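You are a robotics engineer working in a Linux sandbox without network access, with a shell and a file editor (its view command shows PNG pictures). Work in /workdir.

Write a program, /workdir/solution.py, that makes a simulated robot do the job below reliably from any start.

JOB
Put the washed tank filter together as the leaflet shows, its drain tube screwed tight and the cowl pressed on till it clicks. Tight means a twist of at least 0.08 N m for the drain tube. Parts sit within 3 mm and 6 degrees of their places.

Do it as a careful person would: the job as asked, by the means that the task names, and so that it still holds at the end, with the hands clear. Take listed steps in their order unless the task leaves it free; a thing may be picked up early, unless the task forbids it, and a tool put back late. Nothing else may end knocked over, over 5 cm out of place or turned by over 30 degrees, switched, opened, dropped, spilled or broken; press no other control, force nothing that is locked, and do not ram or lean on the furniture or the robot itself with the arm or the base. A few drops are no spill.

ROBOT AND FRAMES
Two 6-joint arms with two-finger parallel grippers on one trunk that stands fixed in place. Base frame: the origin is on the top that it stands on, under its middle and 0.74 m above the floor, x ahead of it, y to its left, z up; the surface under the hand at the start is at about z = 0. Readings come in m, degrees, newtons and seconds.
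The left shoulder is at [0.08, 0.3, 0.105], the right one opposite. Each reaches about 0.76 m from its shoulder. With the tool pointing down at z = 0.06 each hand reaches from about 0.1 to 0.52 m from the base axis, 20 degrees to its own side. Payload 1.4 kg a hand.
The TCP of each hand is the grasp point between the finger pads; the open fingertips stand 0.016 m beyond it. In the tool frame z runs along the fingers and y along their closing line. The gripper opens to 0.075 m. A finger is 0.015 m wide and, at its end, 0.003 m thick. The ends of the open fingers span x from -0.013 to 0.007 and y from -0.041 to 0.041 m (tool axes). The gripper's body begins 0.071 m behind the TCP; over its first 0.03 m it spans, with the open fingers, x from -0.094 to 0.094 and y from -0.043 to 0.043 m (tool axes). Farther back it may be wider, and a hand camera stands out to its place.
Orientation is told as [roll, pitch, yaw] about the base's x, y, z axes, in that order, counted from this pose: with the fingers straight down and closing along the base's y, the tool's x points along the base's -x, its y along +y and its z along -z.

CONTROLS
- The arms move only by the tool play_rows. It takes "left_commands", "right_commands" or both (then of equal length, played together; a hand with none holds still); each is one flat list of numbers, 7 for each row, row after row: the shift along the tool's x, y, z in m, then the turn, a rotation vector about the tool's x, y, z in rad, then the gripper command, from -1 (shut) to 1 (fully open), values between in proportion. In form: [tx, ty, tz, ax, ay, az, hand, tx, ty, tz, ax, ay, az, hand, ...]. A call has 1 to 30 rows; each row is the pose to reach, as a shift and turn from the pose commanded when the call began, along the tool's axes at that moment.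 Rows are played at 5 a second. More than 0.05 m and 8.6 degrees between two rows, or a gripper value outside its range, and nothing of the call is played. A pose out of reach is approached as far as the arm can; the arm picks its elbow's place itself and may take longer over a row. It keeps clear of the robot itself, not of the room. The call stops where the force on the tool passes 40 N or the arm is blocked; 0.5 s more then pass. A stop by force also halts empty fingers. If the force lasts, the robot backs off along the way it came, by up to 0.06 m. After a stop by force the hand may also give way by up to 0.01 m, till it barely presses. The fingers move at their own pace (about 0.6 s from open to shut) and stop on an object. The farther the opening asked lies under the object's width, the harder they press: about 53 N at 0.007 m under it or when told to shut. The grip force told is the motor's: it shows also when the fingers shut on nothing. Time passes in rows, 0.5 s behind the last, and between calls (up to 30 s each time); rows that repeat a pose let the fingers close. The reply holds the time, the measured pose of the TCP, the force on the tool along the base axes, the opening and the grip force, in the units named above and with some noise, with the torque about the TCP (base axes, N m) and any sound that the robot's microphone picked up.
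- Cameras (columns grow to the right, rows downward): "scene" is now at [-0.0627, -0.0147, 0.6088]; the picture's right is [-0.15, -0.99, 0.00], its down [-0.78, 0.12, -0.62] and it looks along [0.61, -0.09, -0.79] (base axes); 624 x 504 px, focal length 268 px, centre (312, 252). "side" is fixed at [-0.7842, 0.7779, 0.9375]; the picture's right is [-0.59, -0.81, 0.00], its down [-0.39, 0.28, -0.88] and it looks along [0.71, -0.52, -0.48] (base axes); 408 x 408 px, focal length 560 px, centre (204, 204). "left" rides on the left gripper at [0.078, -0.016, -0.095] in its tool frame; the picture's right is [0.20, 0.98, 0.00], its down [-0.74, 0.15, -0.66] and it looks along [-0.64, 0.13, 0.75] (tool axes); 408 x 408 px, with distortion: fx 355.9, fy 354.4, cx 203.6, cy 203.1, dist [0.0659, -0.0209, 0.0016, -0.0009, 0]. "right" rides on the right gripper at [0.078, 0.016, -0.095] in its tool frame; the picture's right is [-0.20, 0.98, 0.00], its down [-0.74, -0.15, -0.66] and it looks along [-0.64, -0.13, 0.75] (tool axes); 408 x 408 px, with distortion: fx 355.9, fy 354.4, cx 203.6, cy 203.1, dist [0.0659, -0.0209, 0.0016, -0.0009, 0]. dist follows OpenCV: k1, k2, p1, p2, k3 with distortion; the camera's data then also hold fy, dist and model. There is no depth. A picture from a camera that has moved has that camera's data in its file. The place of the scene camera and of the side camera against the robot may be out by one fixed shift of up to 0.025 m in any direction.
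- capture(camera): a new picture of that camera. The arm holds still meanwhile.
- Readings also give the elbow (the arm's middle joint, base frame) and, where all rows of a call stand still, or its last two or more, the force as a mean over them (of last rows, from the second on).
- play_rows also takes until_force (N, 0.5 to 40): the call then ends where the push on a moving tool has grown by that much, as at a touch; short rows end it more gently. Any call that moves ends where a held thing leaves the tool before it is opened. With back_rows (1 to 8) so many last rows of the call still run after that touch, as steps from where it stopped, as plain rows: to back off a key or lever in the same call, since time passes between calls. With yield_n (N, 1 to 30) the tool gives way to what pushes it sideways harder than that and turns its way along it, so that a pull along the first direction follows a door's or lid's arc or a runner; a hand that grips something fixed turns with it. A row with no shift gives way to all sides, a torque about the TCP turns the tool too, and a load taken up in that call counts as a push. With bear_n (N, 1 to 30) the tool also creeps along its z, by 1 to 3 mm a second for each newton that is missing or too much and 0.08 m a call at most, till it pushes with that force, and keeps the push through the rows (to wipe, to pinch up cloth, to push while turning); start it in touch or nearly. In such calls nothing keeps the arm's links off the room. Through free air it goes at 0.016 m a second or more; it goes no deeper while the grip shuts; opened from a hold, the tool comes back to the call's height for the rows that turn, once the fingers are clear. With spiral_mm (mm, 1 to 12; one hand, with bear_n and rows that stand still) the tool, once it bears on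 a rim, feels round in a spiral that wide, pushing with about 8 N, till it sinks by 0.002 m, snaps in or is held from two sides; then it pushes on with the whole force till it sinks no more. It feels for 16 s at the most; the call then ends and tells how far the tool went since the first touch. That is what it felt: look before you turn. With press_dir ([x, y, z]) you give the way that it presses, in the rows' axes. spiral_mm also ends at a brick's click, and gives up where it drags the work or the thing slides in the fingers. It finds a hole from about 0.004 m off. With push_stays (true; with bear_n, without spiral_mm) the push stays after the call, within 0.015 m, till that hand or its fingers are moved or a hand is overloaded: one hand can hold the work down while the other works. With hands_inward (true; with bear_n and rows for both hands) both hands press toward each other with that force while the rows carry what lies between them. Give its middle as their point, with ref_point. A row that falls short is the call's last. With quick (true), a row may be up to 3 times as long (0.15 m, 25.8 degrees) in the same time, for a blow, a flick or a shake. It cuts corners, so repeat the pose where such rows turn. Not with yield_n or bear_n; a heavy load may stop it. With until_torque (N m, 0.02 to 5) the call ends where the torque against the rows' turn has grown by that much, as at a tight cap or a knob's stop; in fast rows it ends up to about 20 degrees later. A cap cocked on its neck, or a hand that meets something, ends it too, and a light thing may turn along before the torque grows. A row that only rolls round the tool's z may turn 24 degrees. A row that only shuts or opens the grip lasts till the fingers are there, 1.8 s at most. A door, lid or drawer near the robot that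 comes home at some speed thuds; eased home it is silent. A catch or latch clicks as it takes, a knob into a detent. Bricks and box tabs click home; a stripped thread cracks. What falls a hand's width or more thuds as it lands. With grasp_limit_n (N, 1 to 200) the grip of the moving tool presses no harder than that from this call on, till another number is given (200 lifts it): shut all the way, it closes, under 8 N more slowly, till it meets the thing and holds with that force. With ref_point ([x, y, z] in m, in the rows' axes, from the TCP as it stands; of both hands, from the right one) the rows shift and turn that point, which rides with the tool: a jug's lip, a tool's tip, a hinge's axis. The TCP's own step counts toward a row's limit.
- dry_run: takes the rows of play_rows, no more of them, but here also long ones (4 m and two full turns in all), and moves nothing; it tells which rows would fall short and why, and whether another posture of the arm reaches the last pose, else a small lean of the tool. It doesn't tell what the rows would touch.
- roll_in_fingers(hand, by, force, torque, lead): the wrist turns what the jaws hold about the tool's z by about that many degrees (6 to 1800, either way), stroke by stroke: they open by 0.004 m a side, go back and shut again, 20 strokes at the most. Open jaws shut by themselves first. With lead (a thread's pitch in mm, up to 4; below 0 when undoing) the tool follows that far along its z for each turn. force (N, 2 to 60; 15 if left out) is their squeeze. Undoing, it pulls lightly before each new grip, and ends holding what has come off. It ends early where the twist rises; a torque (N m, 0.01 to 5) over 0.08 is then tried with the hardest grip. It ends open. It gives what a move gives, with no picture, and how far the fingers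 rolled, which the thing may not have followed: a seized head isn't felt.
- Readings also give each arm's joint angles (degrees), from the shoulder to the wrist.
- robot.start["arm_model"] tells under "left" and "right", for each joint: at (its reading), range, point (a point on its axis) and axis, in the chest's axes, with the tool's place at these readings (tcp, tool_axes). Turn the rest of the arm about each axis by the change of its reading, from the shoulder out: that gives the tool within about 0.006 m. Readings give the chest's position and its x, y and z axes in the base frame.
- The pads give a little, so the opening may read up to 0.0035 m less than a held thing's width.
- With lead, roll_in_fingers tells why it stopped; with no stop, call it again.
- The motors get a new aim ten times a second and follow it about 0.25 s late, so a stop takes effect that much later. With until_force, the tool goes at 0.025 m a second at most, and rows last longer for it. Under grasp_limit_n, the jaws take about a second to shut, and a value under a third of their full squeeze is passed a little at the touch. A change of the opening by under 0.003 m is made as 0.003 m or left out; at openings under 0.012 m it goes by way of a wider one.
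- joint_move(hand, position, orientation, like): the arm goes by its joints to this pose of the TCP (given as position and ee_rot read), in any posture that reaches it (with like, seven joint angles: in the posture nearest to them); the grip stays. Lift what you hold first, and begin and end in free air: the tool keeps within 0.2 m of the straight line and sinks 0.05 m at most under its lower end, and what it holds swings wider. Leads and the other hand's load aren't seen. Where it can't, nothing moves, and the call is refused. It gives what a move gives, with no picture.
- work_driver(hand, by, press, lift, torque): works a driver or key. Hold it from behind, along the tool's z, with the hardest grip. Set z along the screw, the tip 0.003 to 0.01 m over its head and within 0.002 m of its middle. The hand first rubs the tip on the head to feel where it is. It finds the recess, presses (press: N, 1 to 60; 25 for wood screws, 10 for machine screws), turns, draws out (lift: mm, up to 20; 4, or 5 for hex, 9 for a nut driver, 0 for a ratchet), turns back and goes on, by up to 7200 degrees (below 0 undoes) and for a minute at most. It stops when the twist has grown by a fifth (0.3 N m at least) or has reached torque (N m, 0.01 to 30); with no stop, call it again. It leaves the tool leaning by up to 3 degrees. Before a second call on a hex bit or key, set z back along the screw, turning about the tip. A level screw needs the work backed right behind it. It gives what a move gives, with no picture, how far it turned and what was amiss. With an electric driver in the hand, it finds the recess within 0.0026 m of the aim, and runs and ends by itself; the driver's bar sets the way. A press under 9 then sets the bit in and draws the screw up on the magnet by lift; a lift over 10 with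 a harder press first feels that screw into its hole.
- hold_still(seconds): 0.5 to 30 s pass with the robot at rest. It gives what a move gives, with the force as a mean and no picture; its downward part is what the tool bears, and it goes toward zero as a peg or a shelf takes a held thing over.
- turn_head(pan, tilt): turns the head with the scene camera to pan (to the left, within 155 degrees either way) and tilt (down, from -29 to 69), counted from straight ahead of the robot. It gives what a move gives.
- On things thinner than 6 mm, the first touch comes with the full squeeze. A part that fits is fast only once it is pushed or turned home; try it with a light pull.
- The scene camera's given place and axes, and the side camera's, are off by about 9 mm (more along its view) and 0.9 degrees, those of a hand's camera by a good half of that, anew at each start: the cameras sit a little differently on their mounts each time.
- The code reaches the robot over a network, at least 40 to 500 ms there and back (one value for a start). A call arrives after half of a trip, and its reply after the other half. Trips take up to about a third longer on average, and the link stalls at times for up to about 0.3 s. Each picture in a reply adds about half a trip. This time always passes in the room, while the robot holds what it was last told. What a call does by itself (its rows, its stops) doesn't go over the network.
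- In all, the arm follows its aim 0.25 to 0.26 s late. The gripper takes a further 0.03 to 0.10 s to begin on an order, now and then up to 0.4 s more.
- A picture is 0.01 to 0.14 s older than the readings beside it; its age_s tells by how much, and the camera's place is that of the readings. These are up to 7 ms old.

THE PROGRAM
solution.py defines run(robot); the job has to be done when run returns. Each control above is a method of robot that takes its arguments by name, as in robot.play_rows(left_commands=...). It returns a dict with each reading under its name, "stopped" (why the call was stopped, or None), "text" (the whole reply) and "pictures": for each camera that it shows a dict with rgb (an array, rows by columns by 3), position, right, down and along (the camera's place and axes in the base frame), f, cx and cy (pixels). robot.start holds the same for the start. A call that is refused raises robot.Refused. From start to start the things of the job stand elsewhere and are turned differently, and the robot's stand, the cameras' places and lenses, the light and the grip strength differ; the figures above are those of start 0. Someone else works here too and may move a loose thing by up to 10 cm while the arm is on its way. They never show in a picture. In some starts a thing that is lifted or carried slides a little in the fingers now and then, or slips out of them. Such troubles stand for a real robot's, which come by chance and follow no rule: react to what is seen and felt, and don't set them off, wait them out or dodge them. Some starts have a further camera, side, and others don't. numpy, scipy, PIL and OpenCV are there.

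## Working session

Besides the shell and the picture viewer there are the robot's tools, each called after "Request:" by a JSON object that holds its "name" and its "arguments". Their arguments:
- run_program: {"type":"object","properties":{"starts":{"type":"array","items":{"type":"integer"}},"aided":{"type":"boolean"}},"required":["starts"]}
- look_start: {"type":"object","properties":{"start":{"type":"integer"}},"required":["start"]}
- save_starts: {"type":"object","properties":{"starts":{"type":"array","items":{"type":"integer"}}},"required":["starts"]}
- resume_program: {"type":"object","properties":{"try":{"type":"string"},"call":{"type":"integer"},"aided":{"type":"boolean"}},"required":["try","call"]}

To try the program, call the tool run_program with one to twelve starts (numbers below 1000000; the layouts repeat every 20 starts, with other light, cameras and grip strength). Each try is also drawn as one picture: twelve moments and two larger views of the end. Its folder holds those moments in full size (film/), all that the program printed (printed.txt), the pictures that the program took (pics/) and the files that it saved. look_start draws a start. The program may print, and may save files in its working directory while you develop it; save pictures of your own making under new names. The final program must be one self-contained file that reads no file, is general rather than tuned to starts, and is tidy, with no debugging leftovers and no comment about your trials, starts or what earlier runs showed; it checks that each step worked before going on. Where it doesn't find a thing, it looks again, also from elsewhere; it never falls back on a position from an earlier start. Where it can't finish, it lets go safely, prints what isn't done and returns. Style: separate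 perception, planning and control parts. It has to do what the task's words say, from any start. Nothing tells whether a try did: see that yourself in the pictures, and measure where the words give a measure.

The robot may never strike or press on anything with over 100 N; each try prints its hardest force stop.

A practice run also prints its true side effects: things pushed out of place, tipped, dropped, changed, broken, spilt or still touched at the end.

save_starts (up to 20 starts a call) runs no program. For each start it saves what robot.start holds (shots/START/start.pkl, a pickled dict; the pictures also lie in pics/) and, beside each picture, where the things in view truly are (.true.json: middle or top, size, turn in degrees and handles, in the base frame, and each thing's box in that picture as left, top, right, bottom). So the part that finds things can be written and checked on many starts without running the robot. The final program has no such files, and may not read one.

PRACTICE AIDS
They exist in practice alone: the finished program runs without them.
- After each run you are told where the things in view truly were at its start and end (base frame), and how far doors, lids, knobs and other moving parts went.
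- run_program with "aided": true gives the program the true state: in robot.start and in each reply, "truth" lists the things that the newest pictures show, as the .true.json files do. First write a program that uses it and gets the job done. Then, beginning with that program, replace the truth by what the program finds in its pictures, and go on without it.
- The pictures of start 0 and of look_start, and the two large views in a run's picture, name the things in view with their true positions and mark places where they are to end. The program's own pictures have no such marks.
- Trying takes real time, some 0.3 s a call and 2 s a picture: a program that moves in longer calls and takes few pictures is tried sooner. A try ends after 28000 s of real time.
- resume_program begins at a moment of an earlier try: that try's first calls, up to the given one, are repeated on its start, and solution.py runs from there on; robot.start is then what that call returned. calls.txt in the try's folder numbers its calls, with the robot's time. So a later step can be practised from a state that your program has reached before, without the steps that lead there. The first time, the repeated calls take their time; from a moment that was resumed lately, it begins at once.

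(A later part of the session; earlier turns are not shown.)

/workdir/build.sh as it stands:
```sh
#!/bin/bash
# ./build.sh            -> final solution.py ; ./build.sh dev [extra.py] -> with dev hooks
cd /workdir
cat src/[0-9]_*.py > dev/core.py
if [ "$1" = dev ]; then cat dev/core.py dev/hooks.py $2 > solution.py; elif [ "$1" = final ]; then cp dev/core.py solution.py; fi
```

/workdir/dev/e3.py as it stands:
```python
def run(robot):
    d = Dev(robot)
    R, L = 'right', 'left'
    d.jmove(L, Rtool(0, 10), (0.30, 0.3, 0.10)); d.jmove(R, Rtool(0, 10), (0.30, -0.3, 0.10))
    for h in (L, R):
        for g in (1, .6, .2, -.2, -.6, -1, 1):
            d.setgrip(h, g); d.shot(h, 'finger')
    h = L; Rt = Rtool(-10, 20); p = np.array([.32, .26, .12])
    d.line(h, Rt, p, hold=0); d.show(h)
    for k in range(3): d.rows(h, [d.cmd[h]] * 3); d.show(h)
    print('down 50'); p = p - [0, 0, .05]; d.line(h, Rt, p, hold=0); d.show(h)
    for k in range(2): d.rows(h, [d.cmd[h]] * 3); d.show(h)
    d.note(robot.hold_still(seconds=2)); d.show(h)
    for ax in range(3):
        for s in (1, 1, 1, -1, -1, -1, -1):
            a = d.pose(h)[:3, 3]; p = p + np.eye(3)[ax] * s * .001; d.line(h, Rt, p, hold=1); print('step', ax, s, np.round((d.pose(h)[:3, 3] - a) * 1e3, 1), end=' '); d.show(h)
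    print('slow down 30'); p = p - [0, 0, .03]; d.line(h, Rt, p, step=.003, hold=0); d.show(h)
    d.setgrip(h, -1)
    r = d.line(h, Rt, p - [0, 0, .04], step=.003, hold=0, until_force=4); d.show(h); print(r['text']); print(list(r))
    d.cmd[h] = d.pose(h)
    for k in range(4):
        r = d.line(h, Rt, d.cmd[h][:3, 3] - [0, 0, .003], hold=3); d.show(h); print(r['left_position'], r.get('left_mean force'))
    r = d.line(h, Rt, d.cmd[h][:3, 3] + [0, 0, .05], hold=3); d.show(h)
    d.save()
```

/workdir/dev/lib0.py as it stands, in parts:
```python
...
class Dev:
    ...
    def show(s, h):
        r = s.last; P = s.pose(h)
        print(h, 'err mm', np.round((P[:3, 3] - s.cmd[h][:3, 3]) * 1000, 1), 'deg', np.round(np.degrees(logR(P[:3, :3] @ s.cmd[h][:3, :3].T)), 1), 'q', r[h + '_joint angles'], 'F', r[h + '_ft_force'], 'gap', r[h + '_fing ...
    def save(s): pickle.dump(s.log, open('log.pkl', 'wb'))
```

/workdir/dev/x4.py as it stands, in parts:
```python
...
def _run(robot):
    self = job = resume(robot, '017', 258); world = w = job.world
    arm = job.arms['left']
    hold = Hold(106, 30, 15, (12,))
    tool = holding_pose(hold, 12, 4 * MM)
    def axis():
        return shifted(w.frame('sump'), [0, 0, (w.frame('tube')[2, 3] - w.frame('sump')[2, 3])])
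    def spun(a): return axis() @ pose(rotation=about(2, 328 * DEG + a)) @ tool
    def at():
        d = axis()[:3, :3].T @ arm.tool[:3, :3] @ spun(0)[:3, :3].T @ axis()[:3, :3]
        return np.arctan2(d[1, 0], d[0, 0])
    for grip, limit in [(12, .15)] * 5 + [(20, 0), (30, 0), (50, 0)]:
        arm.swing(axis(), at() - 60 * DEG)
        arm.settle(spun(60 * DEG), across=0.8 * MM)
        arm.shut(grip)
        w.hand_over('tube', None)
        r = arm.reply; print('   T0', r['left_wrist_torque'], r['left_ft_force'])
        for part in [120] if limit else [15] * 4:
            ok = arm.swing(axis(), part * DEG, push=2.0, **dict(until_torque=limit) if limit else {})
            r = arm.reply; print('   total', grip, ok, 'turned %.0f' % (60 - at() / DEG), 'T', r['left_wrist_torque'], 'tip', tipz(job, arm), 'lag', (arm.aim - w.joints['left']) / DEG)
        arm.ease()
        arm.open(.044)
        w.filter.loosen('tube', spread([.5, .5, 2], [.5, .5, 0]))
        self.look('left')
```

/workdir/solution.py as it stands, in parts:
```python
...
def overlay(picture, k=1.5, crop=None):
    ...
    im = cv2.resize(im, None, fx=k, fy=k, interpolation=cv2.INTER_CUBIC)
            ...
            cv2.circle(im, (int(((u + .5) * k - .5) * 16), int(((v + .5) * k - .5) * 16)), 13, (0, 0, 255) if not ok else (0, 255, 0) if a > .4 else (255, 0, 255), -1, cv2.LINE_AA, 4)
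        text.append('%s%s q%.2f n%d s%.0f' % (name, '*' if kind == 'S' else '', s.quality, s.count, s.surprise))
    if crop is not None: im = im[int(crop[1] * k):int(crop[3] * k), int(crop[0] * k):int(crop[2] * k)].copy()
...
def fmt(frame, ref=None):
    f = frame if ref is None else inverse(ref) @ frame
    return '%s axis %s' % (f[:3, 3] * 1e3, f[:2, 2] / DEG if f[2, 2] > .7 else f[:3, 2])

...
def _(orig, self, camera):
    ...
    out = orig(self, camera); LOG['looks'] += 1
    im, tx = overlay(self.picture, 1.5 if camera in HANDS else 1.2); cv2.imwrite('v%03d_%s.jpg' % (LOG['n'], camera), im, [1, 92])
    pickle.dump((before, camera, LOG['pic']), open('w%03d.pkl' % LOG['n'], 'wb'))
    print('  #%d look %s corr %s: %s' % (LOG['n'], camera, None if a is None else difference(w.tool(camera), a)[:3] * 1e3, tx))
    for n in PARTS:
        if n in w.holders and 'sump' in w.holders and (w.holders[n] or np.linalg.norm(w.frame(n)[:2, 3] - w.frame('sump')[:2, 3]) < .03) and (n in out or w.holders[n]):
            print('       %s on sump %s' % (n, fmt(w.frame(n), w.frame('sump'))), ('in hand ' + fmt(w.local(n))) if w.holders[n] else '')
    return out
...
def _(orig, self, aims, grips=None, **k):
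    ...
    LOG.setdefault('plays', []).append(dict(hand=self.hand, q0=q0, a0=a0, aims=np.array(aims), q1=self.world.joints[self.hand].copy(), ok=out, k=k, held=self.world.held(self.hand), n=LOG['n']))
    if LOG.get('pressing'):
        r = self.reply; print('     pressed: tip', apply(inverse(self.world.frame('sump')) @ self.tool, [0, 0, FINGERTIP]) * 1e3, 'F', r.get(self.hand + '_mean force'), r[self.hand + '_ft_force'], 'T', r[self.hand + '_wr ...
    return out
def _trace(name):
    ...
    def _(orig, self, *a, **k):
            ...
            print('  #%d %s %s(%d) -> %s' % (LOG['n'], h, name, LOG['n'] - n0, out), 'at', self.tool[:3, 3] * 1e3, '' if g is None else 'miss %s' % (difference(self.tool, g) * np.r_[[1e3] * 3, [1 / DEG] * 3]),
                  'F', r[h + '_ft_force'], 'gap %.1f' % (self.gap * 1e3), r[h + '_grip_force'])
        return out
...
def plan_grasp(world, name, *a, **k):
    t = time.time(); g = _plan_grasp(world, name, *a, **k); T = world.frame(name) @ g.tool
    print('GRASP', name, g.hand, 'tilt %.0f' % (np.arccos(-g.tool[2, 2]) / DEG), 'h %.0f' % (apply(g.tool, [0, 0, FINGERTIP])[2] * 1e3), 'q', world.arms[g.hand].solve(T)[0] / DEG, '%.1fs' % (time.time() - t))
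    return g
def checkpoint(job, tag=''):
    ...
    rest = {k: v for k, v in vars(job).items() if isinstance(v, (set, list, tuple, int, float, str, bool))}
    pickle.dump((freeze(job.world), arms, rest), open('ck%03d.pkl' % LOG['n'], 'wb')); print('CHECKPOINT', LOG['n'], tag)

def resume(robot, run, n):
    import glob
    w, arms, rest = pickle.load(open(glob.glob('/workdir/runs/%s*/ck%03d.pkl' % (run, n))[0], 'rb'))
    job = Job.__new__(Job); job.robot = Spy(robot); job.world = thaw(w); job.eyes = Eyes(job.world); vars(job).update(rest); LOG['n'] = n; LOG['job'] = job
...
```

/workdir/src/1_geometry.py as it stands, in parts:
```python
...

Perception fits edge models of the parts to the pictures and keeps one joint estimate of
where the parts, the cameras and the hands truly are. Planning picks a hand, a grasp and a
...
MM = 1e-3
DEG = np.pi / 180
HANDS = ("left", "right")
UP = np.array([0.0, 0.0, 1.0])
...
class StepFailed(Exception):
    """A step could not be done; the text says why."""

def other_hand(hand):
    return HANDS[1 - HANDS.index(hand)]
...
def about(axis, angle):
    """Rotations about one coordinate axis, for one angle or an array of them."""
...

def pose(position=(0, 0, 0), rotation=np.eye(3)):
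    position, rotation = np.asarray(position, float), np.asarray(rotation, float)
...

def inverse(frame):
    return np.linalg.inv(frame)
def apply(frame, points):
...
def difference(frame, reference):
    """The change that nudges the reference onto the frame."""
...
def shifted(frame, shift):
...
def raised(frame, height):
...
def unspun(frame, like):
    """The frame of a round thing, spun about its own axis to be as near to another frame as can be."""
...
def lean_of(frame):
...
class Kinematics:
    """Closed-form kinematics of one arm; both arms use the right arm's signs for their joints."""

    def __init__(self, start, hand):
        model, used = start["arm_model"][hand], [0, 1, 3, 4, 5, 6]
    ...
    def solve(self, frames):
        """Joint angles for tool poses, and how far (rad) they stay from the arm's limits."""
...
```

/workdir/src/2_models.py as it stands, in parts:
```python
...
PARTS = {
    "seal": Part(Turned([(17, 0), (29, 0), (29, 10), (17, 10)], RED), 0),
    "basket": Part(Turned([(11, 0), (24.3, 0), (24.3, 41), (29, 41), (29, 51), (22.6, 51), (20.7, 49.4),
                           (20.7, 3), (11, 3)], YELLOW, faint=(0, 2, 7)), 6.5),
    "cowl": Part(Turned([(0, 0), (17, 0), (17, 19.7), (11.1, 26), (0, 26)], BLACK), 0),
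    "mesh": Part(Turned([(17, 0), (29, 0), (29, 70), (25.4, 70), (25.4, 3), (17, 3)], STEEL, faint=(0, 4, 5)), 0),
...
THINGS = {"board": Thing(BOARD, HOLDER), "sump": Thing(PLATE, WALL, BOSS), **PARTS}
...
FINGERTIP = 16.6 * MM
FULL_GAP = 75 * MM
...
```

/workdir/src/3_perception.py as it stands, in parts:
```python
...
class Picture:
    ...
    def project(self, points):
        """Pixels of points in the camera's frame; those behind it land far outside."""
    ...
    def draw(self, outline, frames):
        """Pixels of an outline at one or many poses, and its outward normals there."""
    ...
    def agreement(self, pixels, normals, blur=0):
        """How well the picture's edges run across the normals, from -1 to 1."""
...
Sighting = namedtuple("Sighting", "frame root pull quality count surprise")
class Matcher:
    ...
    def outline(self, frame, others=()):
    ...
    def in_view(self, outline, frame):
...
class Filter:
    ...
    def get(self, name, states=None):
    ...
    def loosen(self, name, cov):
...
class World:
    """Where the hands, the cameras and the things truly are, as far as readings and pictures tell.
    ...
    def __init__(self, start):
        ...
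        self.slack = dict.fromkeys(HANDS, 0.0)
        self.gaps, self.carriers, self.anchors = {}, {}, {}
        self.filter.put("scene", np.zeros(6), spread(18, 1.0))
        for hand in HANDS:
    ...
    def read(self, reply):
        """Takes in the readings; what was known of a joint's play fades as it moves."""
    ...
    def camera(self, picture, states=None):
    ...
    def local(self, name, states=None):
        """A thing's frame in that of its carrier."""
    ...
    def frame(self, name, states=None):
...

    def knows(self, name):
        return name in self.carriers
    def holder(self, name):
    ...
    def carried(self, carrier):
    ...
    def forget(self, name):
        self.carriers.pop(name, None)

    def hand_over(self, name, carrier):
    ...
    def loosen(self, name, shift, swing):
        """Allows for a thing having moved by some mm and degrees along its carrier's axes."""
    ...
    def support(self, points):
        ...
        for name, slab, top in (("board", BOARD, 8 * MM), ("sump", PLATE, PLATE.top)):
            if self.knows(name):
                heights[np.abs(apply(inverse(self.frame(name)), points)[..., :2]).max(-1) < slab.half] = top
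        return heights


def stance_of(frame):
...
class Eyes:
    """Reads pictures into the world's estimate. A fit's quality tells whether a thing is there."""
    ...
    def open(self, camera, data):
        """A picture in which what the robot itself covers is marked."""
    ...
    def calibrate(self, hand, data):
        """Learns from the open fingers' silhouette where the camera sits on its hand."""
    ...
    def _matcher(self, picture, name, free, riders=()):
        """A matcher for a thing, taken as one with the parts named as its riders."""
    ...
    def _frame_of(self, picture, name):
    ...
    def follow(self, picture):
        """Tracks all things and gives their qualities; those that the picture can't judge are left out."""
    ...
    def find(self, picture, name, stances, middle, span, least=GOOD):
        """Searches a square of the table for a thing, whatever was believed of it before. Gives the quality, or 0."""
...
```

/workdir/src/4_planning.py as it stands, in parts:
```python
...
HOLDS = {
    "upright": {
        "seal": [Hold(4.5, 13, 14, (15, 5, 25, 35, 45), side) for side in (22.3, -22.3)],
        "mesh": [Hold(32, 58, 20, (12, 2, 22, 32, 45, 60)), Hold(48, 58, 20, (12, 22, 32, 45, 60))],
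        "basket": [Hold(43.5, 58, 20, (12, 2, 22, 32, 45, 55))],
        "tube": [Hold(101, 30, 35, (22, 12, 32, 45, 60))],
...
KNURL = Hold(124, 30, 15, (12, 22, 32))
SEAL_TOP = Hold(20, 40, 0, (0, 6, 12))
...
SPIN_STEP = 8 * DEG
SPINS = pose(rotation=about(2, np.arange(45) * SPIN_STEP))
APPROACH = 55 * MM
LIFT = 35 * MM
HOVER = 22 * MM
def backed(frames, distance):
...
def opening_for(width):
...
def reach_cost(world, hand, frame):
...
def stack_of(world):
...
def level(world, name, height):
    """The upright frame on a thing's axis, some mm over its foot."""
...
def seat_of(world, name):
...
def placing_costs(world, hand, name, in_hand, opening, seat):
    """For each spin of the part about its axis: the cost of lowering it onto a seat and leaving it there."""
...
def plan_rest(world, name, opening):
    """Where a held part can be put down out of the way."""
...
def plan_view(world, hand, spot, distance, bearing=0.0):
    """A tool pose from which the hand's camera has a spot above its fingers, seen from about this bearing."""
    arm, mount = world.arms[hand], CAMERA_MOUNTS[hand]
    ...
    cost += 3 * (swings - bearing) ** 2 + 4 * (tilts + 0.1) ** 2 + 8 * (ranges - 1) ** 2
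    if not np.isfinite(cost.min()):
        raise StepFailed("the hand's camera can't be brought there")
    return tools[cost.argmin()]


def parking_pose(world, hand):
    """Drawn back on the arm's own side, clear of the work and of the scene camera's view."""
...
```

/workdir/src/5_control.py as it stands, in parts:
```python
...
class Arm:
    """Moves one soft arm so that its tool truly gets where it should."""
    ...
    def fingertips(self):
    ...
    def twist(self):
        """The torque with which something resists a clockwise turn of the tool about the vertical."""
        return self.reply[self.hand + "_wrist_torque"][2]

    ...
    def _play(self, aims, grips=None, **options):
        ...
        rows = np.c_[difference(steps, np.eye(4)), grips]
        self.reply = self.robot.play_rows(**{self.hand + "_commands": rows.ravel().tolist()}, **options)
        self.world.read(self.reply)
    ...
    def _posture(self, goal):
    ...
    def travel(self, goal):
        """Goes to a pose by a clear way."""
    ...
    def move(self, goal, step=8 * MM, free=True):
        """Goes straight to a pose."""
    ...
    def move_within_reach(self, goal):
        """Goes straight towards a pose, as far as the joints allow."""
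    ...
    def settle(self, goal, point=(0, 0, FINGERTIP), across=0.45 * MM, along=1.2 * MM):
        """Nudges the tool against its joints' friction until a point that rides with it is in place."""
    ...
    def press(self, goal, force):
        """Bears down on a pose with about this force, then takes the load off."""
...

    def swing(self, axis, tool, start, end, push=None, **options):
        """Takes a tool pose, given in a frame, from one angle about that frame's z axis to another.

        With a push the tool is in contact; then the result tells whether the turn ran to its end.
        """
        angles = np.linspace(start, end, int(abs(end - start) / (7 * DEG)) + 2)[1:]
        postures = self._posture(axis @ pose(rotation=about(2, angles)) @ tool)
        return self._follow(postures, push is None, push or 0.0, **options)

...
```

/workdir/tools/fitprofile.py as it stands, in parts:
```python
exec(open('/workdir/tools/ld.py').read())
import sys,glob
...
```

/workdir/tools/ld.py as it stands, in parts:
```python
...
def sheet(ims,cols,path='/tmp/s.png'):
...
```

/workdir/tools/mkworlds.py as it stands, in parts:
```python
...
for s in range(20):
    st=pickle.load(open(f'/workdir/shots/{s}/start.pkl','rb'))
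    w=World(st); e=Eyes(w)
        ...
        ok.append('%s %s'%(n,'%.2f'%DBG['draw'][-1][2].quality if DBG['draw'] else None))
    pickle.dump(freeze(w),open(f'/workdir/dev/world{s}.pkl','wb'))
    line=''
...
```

```bash
cd /workdir && python3 - <<'EOF'
def sub(path, old, new):
    s = open(path).read()
    assert s.count(old) == 1, (path, old, s.count(old))
    open(path, 'w').write(s.replace(old, new))

sub('src/1_geometry.py', '''def other_hand(hand):''', '''class ThingLost(Exception):
    """A thing can't be found anywhere."""


def other_hand(hand):''')
sub('src/1_geometry.py', '''def pose(position=''', '''def pose(position=''')
sub('src/1_geometry.py', '''def inverse(frame):''', '''def spun(angle):
    return pose(rotation=about(2, angle))


def inverse(frame):''')
sub('src/3_perception.py', '''        self.gaps, self.carriers, self.anchors = {}, {}, {}
''', '''        self.gaps, self.carriers, self.anchors, self.last_seen = {}, {}, {}, {}
''')
sub('src/3_perception.py', '''        self.carriers.pop(name, None)
''', '''        if self.knows(name):
            self.last_seen[name] = self.middle(name)
            del self.carriers[name]
''')
sub('src/3_perception.py', '''    def knows(self, name):''', '''    def middle(self, name):
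        return apply(self.frame(name), UP * (PARTS[name].height / 2 if name in PARTS else 20 * MM))

    def knows(self, name):''')
sub('src/4_planning.py', 'SPINS = pose(rotation=about(2, np.arange(45) * SPIN_STEP))', 'SPINS = spun(np.arange(45) * SPIN_STEP)')
sub('src/4_planning.py', '''    """A tool pose from which the hand's camera has a spot above its fingers, seen from about this bearing."""''',
 '''    """A tool pose from which the hand's camera has a spot above its fingers, seen from about this bearing, or None."""''')
sub('src/4_planning.py', '''    if not np.isfinite(cost.min()):
        raise StepFailed("the hand's camera can't be brought there")
    return tools[cost.argmin()]
''', '''    return tools[cost.argmin()] if np.isfinite(cost.min()) else None
''')
sub('src/5_control.py', '''    def swing(self, axis, tool, start, end, push=None, **options):
        """Takes a tool pose, given in a frame, from one angle about that frame's z axis to another.

        With a push the tool is in contact; then the result tells whether the turn ran to its end.
        """
        angles = np.linspace(start, end, int(abs(end - start) / (7 * DEG)) + 2)[1:]
        postures = self._posture(axis @ pose(rotation=about(2, angles)) @ tool)
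''', '''    def swing(self, axis, tool, end, push=None, **options):
        """Takes a tool pose, given in a frame, round that frame's z axis from where it is to an angle.

        With a push the tool is in contact; then the result tells whether the turn ran to its end.
        """
        start = difference(inverse(axis) @ self.tool, tool)[5]
        angles = np.linspace(start, end, int(abs(end - start) / (7 * DEG)) + 2)[1:]
        postures = self._posture(axis @ spun(angles) @ tool)
''')
EOF
cat >> src/5_control.py <<'EOF'


class Scout:
    """Aims the cameras to keep the world's estimate true, and finds what has gone astray."""

    TABLE_MIDDLE, TABLE_SPAN, NEARBY = np.array([0.32, 0, 0]), 0.4, 0.13
    SURVEY = [np.array([x, y, 0]) for x in (0.18, 0.42) for y in (-0.3, -0.1, 0.1, 0.3)]

    def __init__(self, robot, world, arms):
        self.robot, self.world, self.arms, self.eyes = robot, world, arms, Eyes(world)
        self.oriented, self.picture = set(), None

    def is_parked(self, hand):
        return np.linalg.norm(difference(parking_pose(self.world, hand), self.arms[hand].tool)[:3]) < 40 * MM

    def park(self, *hands):
        for hand in hands:
            if not self.is_parked(hand):
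                self.arms[hand].travel(parking_pose(self.world, hand))

    def use(self, hand):
        """Clears the other arm away. The first time, the hand gets its bearings from a safe height."""
        self.park(other_hand(hand))
        if hand not in self.oriented:
            self.oriented.add(hand)
            for name in filter(self.world.knows, ("sump", "board") if hand == "left" else ("board", "sump")):
                self.view(self.world.middle(name), 0.27, hands=[hand])
        return self.arms[hand]

    def look(self, camera):
        """Follows all things in a new picture and gives their qualities. One that has left its place is sought nearby."""
        world = self.world
        self.picture = self.eyes.open(camera, self.robot.capture(camera=camera)["pictures"][camera])
        qualities = self.eyes.follow(self.picture)
        for name in world.carried(None):
            if name in qualities and max(qualities.get(member, 0) for member in (name, *world.carried(name))) <= Eyes.GOOD:
                stance, least = stance_of(world.frame(name)), max(Eyes.GOOD, qualities[name] + 0.2)
                found = self.eyes.find(self.picture, name, [stance], world.middle(name), self.NEARBY, least)
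                qualities[name] = max(qualities[name], found)
        return qualities

    def watch(self, camera, *groups, least=Eyes.GONE):
        """Looks, and fails if a group of things that belong together has moved or doesn't show where it should."""
        frames = [self.world.frame(names[0]) for names in groups]
        qualities = self.look(camera)
        for names, before in zip(groups, frames):
            best = max((qualities[name] for name in names if name in qualities), default=Eyes.GOOD)
            shift, swing = np.linalg.norm(difference(unspun(self.world.frame(names[0]), before), before).reshape(2, 3), axis=1)
            if best <= least or (not self.world.holder(names[0]) and (shift > 15 * MM or swing > 15 * DEG)):
                raise StepFailed(f"the {names[0]} is not where it was")

    def view(self, spot, distance, bearing=0.0, hands=HANDS):
        """Looks at a spot with the nearest empty hand that can."""
        for hand in sorted(hands, key=lambda hand: reach_cost(self.world, hand, pose(spot))):
            tool = None if self.world.carried(hand) else plan_view(self.world, hand, spot, distance, bearing)
            if tool is not None:
                self.use(hand).travel(tool)
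                return self.look(hand)
        return {}

    def take_stock(self):
        """Finds the things as they are laid out."""
        world = self.world
        for hand in HANDS:
            self.eyes.calibrate(hand, self.robot.start["pictures"][hand])
        self.park(*HANDS)
        self.robot.turn_head(pan=3, tilt=56)
        self.look("scene")
        for name in THINGS:
            by_board = name in PARTS and world.knows("board")
            square = (world.middle("board"), self.NEARBY) if by_board else (self.TABLE_MIDDLE, self.TABLE_SPAN)
            self.eyes.find(self.picture, name, ("upright", "lying") if name == "tube" else ("upright",), *square)

    def locate(self, name):
        """Makes sure of a thing: where it is thought to be, else from the head, else with the hands' cameras."""
        world = self.world
        stances = [stance for stance in HOLDS if HOLDS[stance][name]] + ["stacked"] if name in PARTS else ["upright"]
        last = world.middle(name) if world.knows(name) else world.last_seen.get(name, self.TABLE_MIDDLE)
        survey = sorted(self.SURVEY, key=lambda spot: np.linalg.norm(spot - last))
        searches = [(last, self.NEARBY, None), (self.TABLE_MIDDLE, self.TABLE_SPAN, None)]
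        searches += [(spot, 0.2, 0.32) for spot in (last * [1, 1, 0], *survey)]
        found = world.knows(name)
        while not (found and self._inspect(name, stances)):
            if not searches:
                raise ThingLost(f"the {name} can't be found")
            spot, span, distance = searches.pop(0)
            if name in PARTS:
                world.forget(name)
            if distance:
                self.view(spot, distance)
            else:
                self.park(*HANDS)
                self.look("scene")
            found = self.eyes.find(self.picture, name, stances, spot, span)
        if name in PARTS and np.linalg.norm((world.frame(name) - world.frame("sump"))[:2, 3]) < 15 * MM:
            world.hand_over(name, "sump")

    def _inspect(self, name, stances):
        """Whether close looks from two sides bear a thing's place out."""
        world, distance = self.world, 0.2 if name in PARTS else 0.3
        self.view(world.middle(name), distance)
        return (self.eyes.find(self.picture, name, stances, world.middle(name), 40 * MM, least=0.5)
                and self.view(world.middle(name), distance, 50 * DEG).get(name, 0) > Eyes.GOOD)
EOF
cat > src/6_job.py <<'EOF'


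# ======================================================================================
# The job
# ======================================================================================

class Job:
    """Fits the parts in the leaflet's order; after a setback it finds out how things stand and goes on."""

    # The pushes (N) that are tried in turn until a part is down on its seat.
    PUSHES = {"seal": (3,), "mesh": (12, 25), "basket": (8, 16), "tube": (4, 8), "cowl": (20, 30, 38)}
    # Where (mm from the middle) a part is offered to an opening, in turn, until it goes in.
    OFFERS = ((0, 0, 0), (0, 0, 0), (1.4, 0, 0), (-1.4, 0, 0), (0, 1.4, 0), (0, -1.4, 0))
    TAMPING_FORCE = 35
    TIGHT_TWIST, STOP_TWIST = 0.11, 0.15
    THREAD_ANGLE, SCREWED_HEIGHT = 1080 * DEG, 17.5 * MM
    MOST_SETBACKS = 14

    def __init__(self, robot):
        self.troubles = (StepFailed, robot.Refused)
        self.world = World(robot.start)
        self.arms = {hand: Arm(robot, self.world, hand) for hand in HANDS}
        self.scout = Scout(robot, self.world, self.arms)
        self.to_do, self.tried_grasps = list(self.PUSHES), []
        self.setbacks_in_hand, self.clicked = 0, False

    def run(self):
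        for setbacks in range(self.MOST_SETBACKS):
            try:
                self.recover() if setbacks else self.scout.take_stock()
                for name in ("board", "sump", *self.to_do):
                    if not self.world.knows(name):
                        self.scout.locate(name)
                while self.to_do:
                    self.fit(self.to_do[0])
                    self.to_do.pop(0)
                break
            except self.troubles as trouble:
                print(f"Setback: {trouble}")
            except ThingLost as trouble:
                print(f"Giving up: {trouble}")
                break
        self.leave()
        print(f"Not done: the {', the '.join(self.to_do)}." if self.to_do else "The tank filter is together.")

    def fit(self, name):
        self.tried_grasps = [grasp for grasp in self.tried_grasps if grasp[0] == name]
        for _ in range(4):
            if not self.is_seated(name):
                self.bring(name)
        if not self.is_seated(name):
            raise StepFailed(f"the {name} doesn't get to its place")
        if name == "seal":
            self.tamp_seal()
        elif name == "tube":
            self.screw_tube()

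    def misfit(self, name):
        """A part's frame in that of its seat."""
        return inverse(seat_of(self.world, name).frame) @ self.world.frame(name)

    def is_down(self, name, height=4 * MM):
        miss = self.misfit(name)
        in_place = np.hypot(*miss[:2, 3]) < 4 * MM and miss[2, 3] < height and lean_of(miss) < 6 * DEG
        return in_place and (name != "cowl" or self.clicked)

    def is_seated(self, name):
        return self.world.carriers[name] == "sump" and self.is_down(name)

    # ---- moving a part ----

    def bring(self, name):
        """Takes a part to its seat, or to a rest where it can be grasped better."""
        world = self.world
        if not world.holder(name):
            self.scout.look("scene")
            grasp, seat = plan_next_move(world, name, [grasp[1:] for grasp in self.tried_grasps])
            self.pick(name, grasp)
            self.put(name, None if seat.mouths else seat)
        elif self.setbacks_in_hand < 2:
            self.put(name)
        else:
            self.put_aside()

    def pick(self, name, grasp):
        world, scout = self.world, self.scout
        planned = world.frame(name)
        arm = scout.use(grasp.hand)

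        def hold():
            return unspun(world.frame(name), planned) @ grasp.tool

        self.tried_grasps.append((name, grasp.hand, hold()))
        arm.open(opening_for(grasp.width))
        arm.travel(backed(hold(), APPROACH))
        scout.watch(arm.hand, [name], least=Eyes.GOOD)
        arm.move(backed(hold(), 14 * MM))
        scout.watch(arm.hand, [name])
        arm.move(hold(), step=4 * MM)
        arm.settle(hold(), across=0.8 * MM)
        scout.watch(arm.hand, [name])
        arm.grasp(grasp.width, grasp.force)
        world.hand_over(name, arm.hand)
        world.loosen(name, 1, 1)
        self.setbacks_in_hand = 0
        scout.look(arm.hand)
        self.lift(name)
        self.check_hold(name)

    def lift(self, name):
        """Raises a held part straight up, till it is out of the stack if it is in it."""
        arm, foot = self.arms[self.world.holder(name)], self.world.frame(name)[:3, 3]
        below = seat_of(self.world, name).mouths[0][:3, 3] - foot
        arm.move_within_reach(raised(arm.tool, max(LIFT, below[2] + HOVER if np.hypot(*below[:2]) < 20 * MM else 0)))

    def check_hold(self, name, *others):
        """Looks how a held part lies in the fingers now, and at other groups of things."""
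        self.world.loosen(name, [1, 0.3, 1], [0.5, 2, 0.5])
        self.scout.watch(self.world.holder(name), [name], *others)

    def put(self, name, rest=None):
        """Lowers a held part onto its seat, or onto a rest, and leaves it there."""
        world, scout = self.world, self.scout
        arm = scout.use(world.holder(name))
        opening = opening_for(arm.gap)

        def seat():
            return rest or seat_of(world, name)

        def tool_for(frame):
            return frame @ SPINS[costs.argmin()] @ inverse(world.local(name))

        costs = placing_costs(world, arm.hand, name, world.local(name), opening, seat())
        if not np.isfinite(costs.min()):
            raise StepFailed(f"the {name} can't be put in as it is held")
        arm.travel(tool_for(raised([*seat().mouths, seat().frame][0], HOVER)))
        scout.watch("scene", stack_of(world))
        self.check_hold(name, stack_of(world))
        clicks = arm.clicks
        for index in range(len(seat().mouths)):
            self.enter(name, index, tool_for)
        arm.move(tool_for(seat().frame), step=5 * MM, free=False)
        for force in (2,) if rest else self.PUSHES[name]:
            arm.press(tool_for(seat().frame), force)
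            self.clicked = name == "cowl" and arm.clicks > clicks
            world.loosen(name, [1, 0.3, 1], [0.5, 2, 0.5])
            scout.look(arm.hand)
            if self.is_down(name, 2 * MM):
                break
        if not rest and not self.is_down(name):
            raise StepFailed(f"the {name} doesn't go home")
        world.hand_over(name, None if rest else "sump")
        arm.open(opening)
        world.loosen(name, [1, 1, 2], [1.5, 1.5, 0])
        arm.move_within_reach(backed(arm.tool, APPROACH))
        scout.watch(arm.hand, [name])

    def enter(self, name, index, tool_for):
        """Lines a held part's foot up with one of the openings over its seat, and feels it in."""
        world = self.world
        arm = self.arms[world.holder(name)]

        def mouth():
            return seat_of(world, name).mouths[index]

        depth = min(9 * MM, mouth()[2, 3] - seat_of(world, name).frame[2, 3])
        for offer in np.array(self.OFFERS) * MM:
            arm.move(tool_for(shifted(mouth(), offer + 5 * MM * UP)), step=5 * MM)
            for _ in range(2):
                self.scout.watch(arm.hand, [name], stack_of(world))
                arm.settle(tool_for(shifted(mouth(), offer + 2.5 * MM * UP)), world.local(name)[:3, 3])
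            arm.move(tool_for(shifted(mouth(), offer - depth * UP)), step=3 * MM, free=False)
            self.check_hold(name)
            if world.frame(name)[2, 3] - mouth()[2, 3] < min(5.5 * MM, depth / 2 + 3 * MM) - depth:
                return
        raise StepFailed(f"the {name} doesn't go into its opening")

    # ---- making a part fast ----

    def tamp_seal(self):
        """Presses the seal down its groove with both fingertips, crosswise, till it lies low both ways."""
        world, scout, tool, low = self.world, self.scout, None, 0

        def over(height):
            return level(world, "sump", height) @ tool

        for _ in range(5):
            hand, tool = plan_tamping(world, tool)
            arm = scout.use(hand)
            arm.open(SEAL_TOP.width * MM)
            arm.travel(over(40))
            scout.watch(hand, stack_of(world))
            arm.move(over(20))
            scout.watch(hand, stack_of(world))
            arm.settle(over(19))
            world.forget("seal")
            arm.move(over(4), step=4 * MM, free=False)
            arm.press(over(0), self.TAMPING_FORCE)
            height = arm.fingertips[2] - world.frame("sump")[2, 3]
            arm.move(over(40))
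            if height < 16 * MM:
                raise StepFailed("the seal is not in its groove")
            low = low + 1 if height < 25 * MM else 0
            if low == 2:
                return
        raise StepFailed("the seal doesn't go down")

    def screw_tube(self):
        """Turns the tube by its knurl, stroke by stroke, till it is down and bears the twist."""
        world, scout = self.world, self.scout
        hand, tool, angle = plan_strokes(world)
        arm, force, turned = scout.use(hand), KNURL.force, 0.0

        def ready():
            return level(world, "sump", 0) @ spun(angle / 2) @ tool

        def is_low():
            return world.local("tube")[2, 3] < self.SCREWED_HEIGHT

        arm.open(FULL_GAP)
        arm.travel(backed(ready(), APPROACH))
        scout.watch(hand, stack_of(world))
        arm.move(backed(ready(), 14 * MM))
        scout.watch(hand, stack_of(world))
        arm.move(ready())
        for _ in range(int(2.5 * self.THREAD_ANGLE / angle)):
            push = 2 if is_low() or turned < self.THREAD_ANGLE * 0.7 else 6
            stopped = not self.stroke(arm, tool, angle / 2, -angle / 2, force, push, until_torque=self.STOP_TWIST)[0]
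            turned += 0 if stopped else angle
            if is_low() and (stopped or turned > 1.2 * self.THREAD_ANGLE):
                if self.nip(arm, tool, force) > self.TIGHT_TWIST:
                    arm.move_within_reach(backed(arm.tool, APPROACH))
                    return
                force = min(force + 3, 2 * KNURL.force)
            elif stopped:
                self.stroke(arm, tool, -angle / 2, angle / 2, force, 2)
        raise StepFailed("the tube doesn't get tight")

    def stroke(self, arm, tool, start, end, force, push, **options):
        """Turns the tube from one angle to another and lets go under load. Gives whether it got there, and the twist."""
        axis = level(self.world, "sump", 0)
        arm.swing(axis, tool, start)
        arm.settle(axis @ spun(start) @ tool, across=0.8 * MM)
        arm.grasp(KNURL.width * MM, force)
        arrived, twist = arm.swing(axis, tool, end, push, **options), arm.twist
        arm.open(opening_for(KNURL.width * MM))
        self.world.loosen("tube", [0.3, 0.3, 1.5], [0.5, 0.5, 0])
        self.scout.watch(arm.hand, stack_of(self.world))
        return arrived, twist

    def nip(self, arm, tool, force):
        """A short turn in which the fingers slip on a tight tube. Gives its twist beyond that of the same turn in the air."""
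        for angle in (15 * DEG, -15 * DEG):
            arm.swing(level(self.world, "sump", 0), tool, angle)
        idle = arm.twist
        return self.stroke(arm, tool, 15 * DEG, -15 * DEG, force, 2)[1] - idle

    # ---- setbacks and the end ----

    def withdraw(self):
        """Gets the hands clear of what they are in or on. A part that has slipped out counts as lost."""
        for hand, arm in self.arms.items():
            for name in self.world.carried(hand) if arm.pinch is None else ():
                self.world.forget(name)
            if self.scout.is_parked(hand):
                continue
            if self.world.carried(hand):
                self.lift(*self.world.carried(hand))
            else:
                arm.open(opening_for(arm.gap) if arm.grip < -0.99 and arm.gap > 3 * MM else arm.gap)
                arm.move_within_reach(backed(arm.tool, APPROACH))

    def recover(self):
        """Finds out how things stand; what has been knocked off the stack is to be done again."""
        world, scout = self.world, self.scout
        self.setbacks_in_hand += 1
        self.withdraw()
        scout.park(*HANDS)
        qualities = scout.look("scene")
        for name in ("board", "sump"):
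            if not world.knows(name) or qualities.get(name, 1) <= Eyes.GOOD:
                scout.locate(name)
        fitted = [name for name in self.PUSHES if name not in self.to_do and world.knows(name)]
        qualities = scout.view(world.middle(fitted[-1]), 0.25) if fitted else {}
        for name in fitted:
            if qualities.get(name, 1) < Eyes.GONE:
                scout.locate(name)
                if not self.is_seated(name):
                    self.to_do = list(self.PUSHES)[list(self.PUSHES).index(name):]
                    break
        if not world.holder(self.to_do[0]):
            scout.locate(self.to_do[0])

    def put_aside(self):
        for hand in HANDS:
            for name in self.world.carried(hand):
                self.put(name, plan_rest(self.world, name, opening_for(self.arms[hand].gap)))

    def leave(self):
        """Puts down what is still held and takes the hands away, each as far as it can be done."""
        steps = [self.withdraw, self.put_aside] if self.to_do else []
        for step in (*steps, lambda: self.scout.park(*HANDS)):
            try:
                step()
            except self.troubles as trouble:
                print(f"Setback: {trouble}")


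def run(robot):
    Job(robot).run()
EOF
cat > dev/hooks.py <<'EOF'


# ---------------- development hooks (not part of the final program) ----------------
import pickle, time, re
np.set_printoptions(precision=2, suppress=True, linewidth=200)
DBG = dict(draw=[], quiet=False)


def _wrap(cls, name):
    def deco(f):
        orig = getattr(cls, name)
        setattr(cls, name, lambda self, *a, **k: f(orig, self, *a, **k))
    return deco


def thing_name(thing):
    return next((n for n, t in THINGS.items() if t is thing), 'fingers' if len(thing.shapes) == 1 else 'stack')


def _note(self, s, kind):
    if s is not None:
        o = self.in_view(self.outline(s.frame, self.others), s.frame)
        if len(o.points):
            px, nm = self.picture.draw(o, s.frame)
            DBG['draw'].append((thing_name(self.thing), kind, s, px, self.picture.agreement(px[None], nm[None])[0]))
    return s


@_wrap(Matcher, 'track')
def _(orig, self, *a, **k): return _note(self, orig(self, *a, **k), 't')


@_wrap(Eyes, '_track')
def _(orig, self, picture, name, placed):
    n = len(DBG['draw']); DBG['last'] = None
    out = orig(self, picture, name, placed)
    new = DBG['draw'][n:]
    keep = [d for d in new if d[2] is DBG['last']]
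    if keep and keep[0] is not new[0]: keep = [(keep[0][0] + '!(%.2f)' % new[0][2].quality,) + keep[0][1:]]
    DBG['draw'][n:] = keep
    return out


@_wrap(Eyes, '_accept')
def _(orig, self, f, s):
    DBG['last'] = s
    return orig(self, f, s)


@_wrap(Eyes, 'find')
def _(orig, self, picture, name, stances, middle, span, *a, **k):
    t = time.process_time(); q = orig(self, picture, name, stances, middle, span, *a, **k); w = self.world
    if q:
        m = self._matcher(picture, name, picture.free); f = self._frame_of(picture, name)(None)
        _note(m, Sighting(f, 0, 0, q, 0, 0), 'S')
    if not DBG['quiet']:
        print('   #%d find %s %s in %s span %.2f -> q%.2f %s (%.1fs)' % (LOG['n'], name, ','.join(s[:2] for s in stances), picture.camera, span, q, fmt(w.frame(name)) if q else '', time.process_time() - t))
    if 'job' in LOG and not LOG.get('looking'):
        keep = list(DBG['draw']); cv2.imwrite('v%03d_%s_f.jpg' % (LOG['n'], picture.camera), overlay(picture, 1.5 if picture.camera in HANDS else 1.2)[0], [1, 92]); DBG['draw'] = keep
    return q


def overlay(picture, k=1.5, crop=None):
    im = (np.clip(picture.rgb[:, :, ::-1] * 200, 0, 255) * (0.6 + 0.4 * picture.free[..., None])).astype(np.uint8)
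    im = cv2.resize(im, None, fx=k, fy=k, interpolation=cv2.INTER_CUBIC)
    text = []
    for name, kind, s, px, ag in DBG['draw']:
        ok = s.quality > Eyes.GOOD and s.surprise < 60
        for (u, v), a in zip(px, ag):
            cv2.circle(im, (int(((u + .5) * k - .5) * 16), int(((v + .5) * k - .5) * 16)), 13, (0, 0, 255) if not ok else (0, 255, 0) if a > .4 else (255, 0, 255), -1, cv2.LINE_AA, 4)
        text.append('%s%s q%.2f n%d s%.0f' % (name, '*' if kind == 'S' else '', s.quality, len(px), s.surprise))
    if crop is not None: im = im[int(crop[1] * k):int(crop[3] * k), int(crop[0] * k):int(crop[2] * k)].copy()
    for i, t in enumerate(text): cv2.putText(im, t, (4, im.shape[0] - 6 - 14 * i), 0, .45, (0, 255, 255), 1, cv2.LINE_AA)
    DBG['draw'] = []
    return im, ' | '.join(text)


def fmt(frame, ref=None):
    f = frame if ref is None else inverse(ref) @ frame
    return '%s axis %s' % (f[:3, 3] * 1e3, f[:2, 2] / DEG if f[2, 2] > .7 else f[:3, 2])


def freeze(w):
    d = copy.deepcopy(vars(w)); d['filter'] = vars(d['filter']); d['arms'] = {h: vars(a) for h, a in d['arms'].items()}
    return d


def thaw(d):
    def make(cls, v): o = cls.__new__(cls); o.__dict__.update(v); return o
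    d = copy.deepcopy(d); d['filter'] = make(Filter, d['filter']); d['arms'] = {h: make(Kinematics, a) for h, a in d['arms'].items()}
    if 'holders' in d: d['carriers'] = d.pop('holders'); d['last_seen'] = {}
    return make(World, d)


LOG = dict(calls=[], looks=0, n=0, t0=time.time())


class Spy:
    def __init__(s, robot): s._r = robot; s.start = robot.start; s.Refused = robot.Refused
    def __getattr__(s, name):
        def call(**k):
            try: r = getattr(s._r, name)(**k)
            finally: LOG['n'] += 1
            LOG['calls'].append((name, k, {a: b for a, b in r.items() if a != 'pictures'}))
            if name == 'capture': LOG['pic'] = r['pictures'][k['camera']]
            elif r.get('stopped') or r.get('heard'):
                print('   #%d %s %s -> STOP %s | HEARD %s' % (LOG['n'], name, {a: b for a, b in k.items() if 'commands' not in a}, r.get('stopped'), r.get('heard')))
            return r
        return call


@_wrap(Job, '__init__')
def _(orig, self, robot):
    LOG['job'] = self; orig(self, Spy(robot))


@_wrap(Scout, 'look')
def _(orig, self, camera):
    w = self.world; a = w.tool(camera) if camera in HANDS else None; DBG['draw'] = []; before = freeze(w)
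    LOG['looking'] = True; out = orig(self, camera); LOG['looks'] += 1; LOG['looking'] = False
    im, tx = overlay(self.picture, 1.5 if camera in HANDS else 1.2); cv2.imwrite('v%03d_%s.jpg' % (LOG['n'], camera), im, [1, 88])
    pickle.dump((before, camera, LOG['pic']), open('w%03d.pkl' % LOG['n'], 'wb'))
    print('  #%d look %s corr %s: %s' % (LOG['n'], camera, None if a is None else difference(w.tool(camera), a)[:3] * 1e3, tx))
    for n in PARTS:
        if w.knows(n) and w.knows('sump') and w.carriers[n] and (n in out or w.holder(n)) and camera in HANDS:
            print('       %s on sump %s' % (n, fmt(w.frame(n), level(w, 'sump', 0))), ('in hand ' + fmt(w.local(n))) if w.holder(n) else '')
    return out


@_wrap(Arm, '_play')
def _(orig, self, aims, grips=None, **k):
    q0, a0 = self.world.joints[self.hand].copy(), self.aim.copy()
    out = orig(self, aims, grips, **k)
    LOG.setdefault('plays', []).append(dict(hand=self.hand, q0=q0, a0=a0, aims=np.array(aims), q1=self.world.joints[self.hand].copy(), ok=out, k=k, held=self.world.carried(self.hand), n=LOG['n']))
    if LOG.get('pressing'):
        r = self.reply; print('     pressed: tip', (self.fingertips - self.world.frame('sump')[:3, 3]) * 1e3, 'F', r.get(self.hand + '_mean force'), r[self.hand + '_ft_force'], 'T', r[self.hand + '_wrist_torque'], 'lag', (self.aim - self.world.joints[self.hand]) / DEG)
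    return out


def _trace(name):
    @_wrap(Arm, name)
    def _(orig, self, *a, **k):
        LOG['depth'] = LOG.get('depth', 0) + 1; n0 = LOG['n']; LOG['pressing'] = name == 'press'
        try: out = orig(self, *a, **k)
        finally: LOG['depth'] -= 1
        if not LOG['depth']:
            r, h = self.reply, self.hand; g = a[0] if a and np.shape(a[0]) == (4, 4) and name != 'swing' else None
            print('  #%d %s %s(%d)%s' % (LOG['n'], h, name, LOG['n'] - n0, '' if out is None else ' -> %s' % out), 'at', self.tool[:3, 3] * 1e3, '' if g is None else 'miss %s' % (difference(self.tool, g) * np.r_[[1e3] * 3, [1 / DEG] * 3]),
                  'F', r[h + '_ft_force'], 'Tz', r[h + '_wrist_torque'][2], 'gap %.1f' % (self.gap * 1e3), r[h + '_grip_force'])
        return out


for _n in ('travel', 'move', 'settle', 'open', 'grasp', 'press', 'swing'): _trace(_n)
_plan_next_move, _plan_strokes, _plan_tamping = plan_next_move, plan_strokes, plan_tamping


def plan_next_move(world, name, *a, **k):
    t = time.process_time(); g, seat = _plan_next_move(world, name, *a, **k); T = world.frame(name) @ g.tool
    print('GRASP', name, stance_of(world.frame(name)), g.hand, 'cost %.1f' % g.cost, 'tilt %.0f' % (np.arccos(-g.tool[2, 2]) / DEG), 'h %.0f' % (apply(g.tool, [0, 0, FINGERTIP])[2] * 1e3), 'q', (world.arms[g.hand].solve(T)[0] / DEG).round(),
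          'home' if seat.mouths else 'REST ' + fmt(seat.frame), '%.1fs' % (time.process_time() - t))
    return g, seat


def plan_strokes(world):
    h, tool, angle = _plan_strokes(world)
    print('STROKES', h, 'tilt %.0f' % (np.arccos(-tool[2, 2]) / DEG), 'angle %.0f' % (angle / DEG), 'q', (world.arms[h].solve(level(world, 'sump', 0) @ tool)[0] / DEG).round())
    return h, tool, angle


def plan_tamping(world, across):
    h, tool = _plan_tamping(world, across)
    print('TAMP', h, 'tilt %.0f' % (np.arccos(-tool[2, 2]) / DEG), 'q', (world.arms[h].solve(level(world, 'sump', 0) @ tool)[0] / DEG).round())
    return h, tool


def _announce(cls, name, save=False):
    @_wrap(cls, name)
    def _(orig, self, *a, **k):
        print('== #%d %s %s  (%.0fs)' % (LOG['n'], name, a[0] if a and isinstance(a[0], str) else '', time.time() - LOG['t0']))
        if save: checkpoint(LOG['job'], name)
        out = orig(self, *a, **k)
        if out is not None: print('== #%d %s -> %s' % (LOG['n'], name, out))
        return out


for _n in ('fit', 'recover', 'tamp_seal', 'screw_tube', 'put'): _announce(Job, _n, True)
for _n in ('nip', 'leave', 'enter'): _announce(Job, _n)
_announce(Scout, 'locate')


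def checkpoint(job, tag=''):
    arms = {h: {k: v for k, v in vars(a).items() if k not in ('robot', 'world', 'kinematics', 'reply')} for h, a in job.arms.items()}
    rest = {k: v for k, v in vars(job).items() if isinstance(v, (set, list, int, float, str, bool, np.bool_))}
    pickle.dump((freeze(job.world), arms, rest, job.scout.oriented), open('ck%03d.pkl' % LOG['n'], 'wb'))


def resume(robot, run, n):
    import glob
    w, arms, rest, oriented = pickle.load(open(glob.glob('/workdir/runs/%s*/ck%03d.pkl' % (run, n))[0], 'rb'))
    job = Job.__new__(Job); spy = Spy(robot); job.world = thaw(w); vars(job).update(rest); LOG['n'] = n; LOG['job'] = job
    job.troubles = (StepFailed, robot.Refused); LOG['calls'] = [None] * n
    if 'left_position' in robot.start: job.world.read(robot.start)
    job.arms = {h: Arm(spy, job.world, h) for h in HANDS}
    for h in HANDS: vars(job.arms[h]).update(arms[h])
    job.scout = Scout(spy, job.world, job.arms); job.scout.oriented = oriented; job.scout.take_stock = lambda: None
    return job


_run = run


def run(robot):
    try: _run(robot)
    finally:
        print('== end #%d looks %d  %.0fs' % (LOG['n'], LOG['looks'], time.time() - LOG['t0']))
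        pickle.dump({k: v for k, v in LOG.items() if k in ('calls', 'plays')}, open('log.pkl', 'wb'))
EOF
cat > tools/t_scene.py <<'EOF'
exec(open('/workdir/tools/ld.py').read())
import sys
ims=[]; DBG['quiet']=True
for s in range(int(sys.argv[1]),int(sys.argv[2])):
    st=pickle.load(open(f'/workdir/shots/{s}/start.pkl','rb')); w=World(st); e=Eyes(w); t=time.time()
    for h in HANDS: e.calibrate(h,st['pictures'][h])
    DBG['draw']=[]
    p=e.open('scene',st['pictures']['scene'])
    for n in THINGS:
        sq=(w.middle('board'),Scout.NEARBY) if n in PARTS and w.knows('board') else (Scout.TABLE_MIDDLE,Scout.TABLE_SPAN)
        e.find(p,n,('upright','lying') if n=='tube' else ('upright',),*sq)
    if s<20: pickle.dump(freeze(w),open(f'/workdir/dev/world{s}.pkl','wb'))
    c=p.project(apply(inverse(w.camera(p)),w.frame('board')[:3,3]+[0.02,.08,0])) if w.knows('board') else np.array([300,250])
    im,tx=overlay(p,1.8,(c[0]-105,c[1]-70,c[0]+105,c[1]+90)); ims.append(im); print(s,re.sub(r'\* | s0| n\d+','',tx),stance_of(w.frame('tube')) if w.knows('tube') else None,'%.1fs'%(time.time()-t),flush=True)
sheet(ims,5)
EOF
./build.sh && python3 tools/t_scene.py 0 20
```

```text
0 boardq0.76 | sumpq0.62 | sealq0.95 | basketq0.84 | cowlq0.88 | meshq0.60 | tubeq0.60 upright 6.2s
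1 boardq0.79 | sumpq0.64 | sealq0.96 | basketq0.82 | cowlq0.81 | meshq0.57 | tubeq0.74 lying 6.2s
2 boardq0.75 | sumpq0.68 | sealq0.96 | basketq0.85 | cowlq0.89 | meshq0.56 | tubeq0.67 upright 6.6s
3 boardq0.73 | sumpq0.59 | sealq0.94 | basketq0.78 | cowlq0.85 | meshq0.45 | tubeq0.55 upright 6.3s
4 boardq0.75 | sumpq0.61 | sealq0.92 | basketq0.81 | cowlq0.84 | meshq0.48 | tubeq0.54 upright 6.2s
5 boardq0.74 | sumpq0.63 | sealq0.94 | basketq0.84 | cowlq0.87 | meshq0.48 | tubeq0.63 upright 6.1s
6 boardq0.74 | sumpq0.66 | sealq0.92 | basketq0.85 | cowlq0.87 | meshq0.50 | tubeq0.60 upright 6.5s
7 boardq0.79 | sumpq0.64 | sealq0.94 | basketq0.83 | cowlq0.85 | meshq0.53 | tubeq0.71 lying 6.7s
8 boardq0.72 | sumpq0.60 | sealq0.91 | basketq0.82 | cowlq0.80 | meshq0.48 | tubeq0.54 upright 6.4s
9 boardq0.76 | sumpq0.63 | sealq0.93 | basketq0.85 | cowlq0.82 | meshq0.61 | tubeq0.57 upright 6.1s
10 boardq0.67 | sumpq0.65 | sealq0.95 | basketq0.82 | cowlq0.87 | meshq0.54 | tubeq0.61 upright 6.5s
11 boardq0.75 | sumpq0.63 | sealq0.94 | basketq0.83 | cowlq0.86 | meshq0.47 | tubeq0.57 upright 6.4s
12 boardq0.75 | sumpq0.68 | sealq0.92 | basketq0.82 | cowlq0.78 | meshq0.45 | tubeq0.67 lying 6.3s
13 boardq0.75 | sumpq0.62 | sealq0.90 | basketq0.83 | cowlq0.86 | meshq0.52 | tubeq0.71 lying 6.0s
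14 boardq0.73 | sumpq0.66 | sealq0.95 | basketq0.86 | cowlq0.87 | meshq0.55 | tubeq0.72 upright 6.2s
15 boardq0.71 | sumpq0.71 | sealq0.95 | basketq0.85 | cowlq0.89 | meshq0.61 | tubeq0.65 upright 6.5s
16 boardq0.77 | sumpq0.59 | sealq0.89 | basketq0.85 | cowlq0.72 | meshq0.42 | tubeq0.58 lying 6.8s
17 boardq0.76 | sumpq0.64 | sealq0.95 | basketq0.84 | cowlq0.86 | meshq0.54 | tubeq0.63 upright 6.9s
18 boardq0.79 | sumpq0.72 | sealq0.96 | basketq0.87 | cowlq0.86 | meshq0.60 | tubeq0.73 lying 6.5s
19 boardq0.78 | sumpq0.69 | sealq0.94 | basketq0.83 | cowlq0.70 | meshq0.48 | tubeq0.68 lying 5.9s
```

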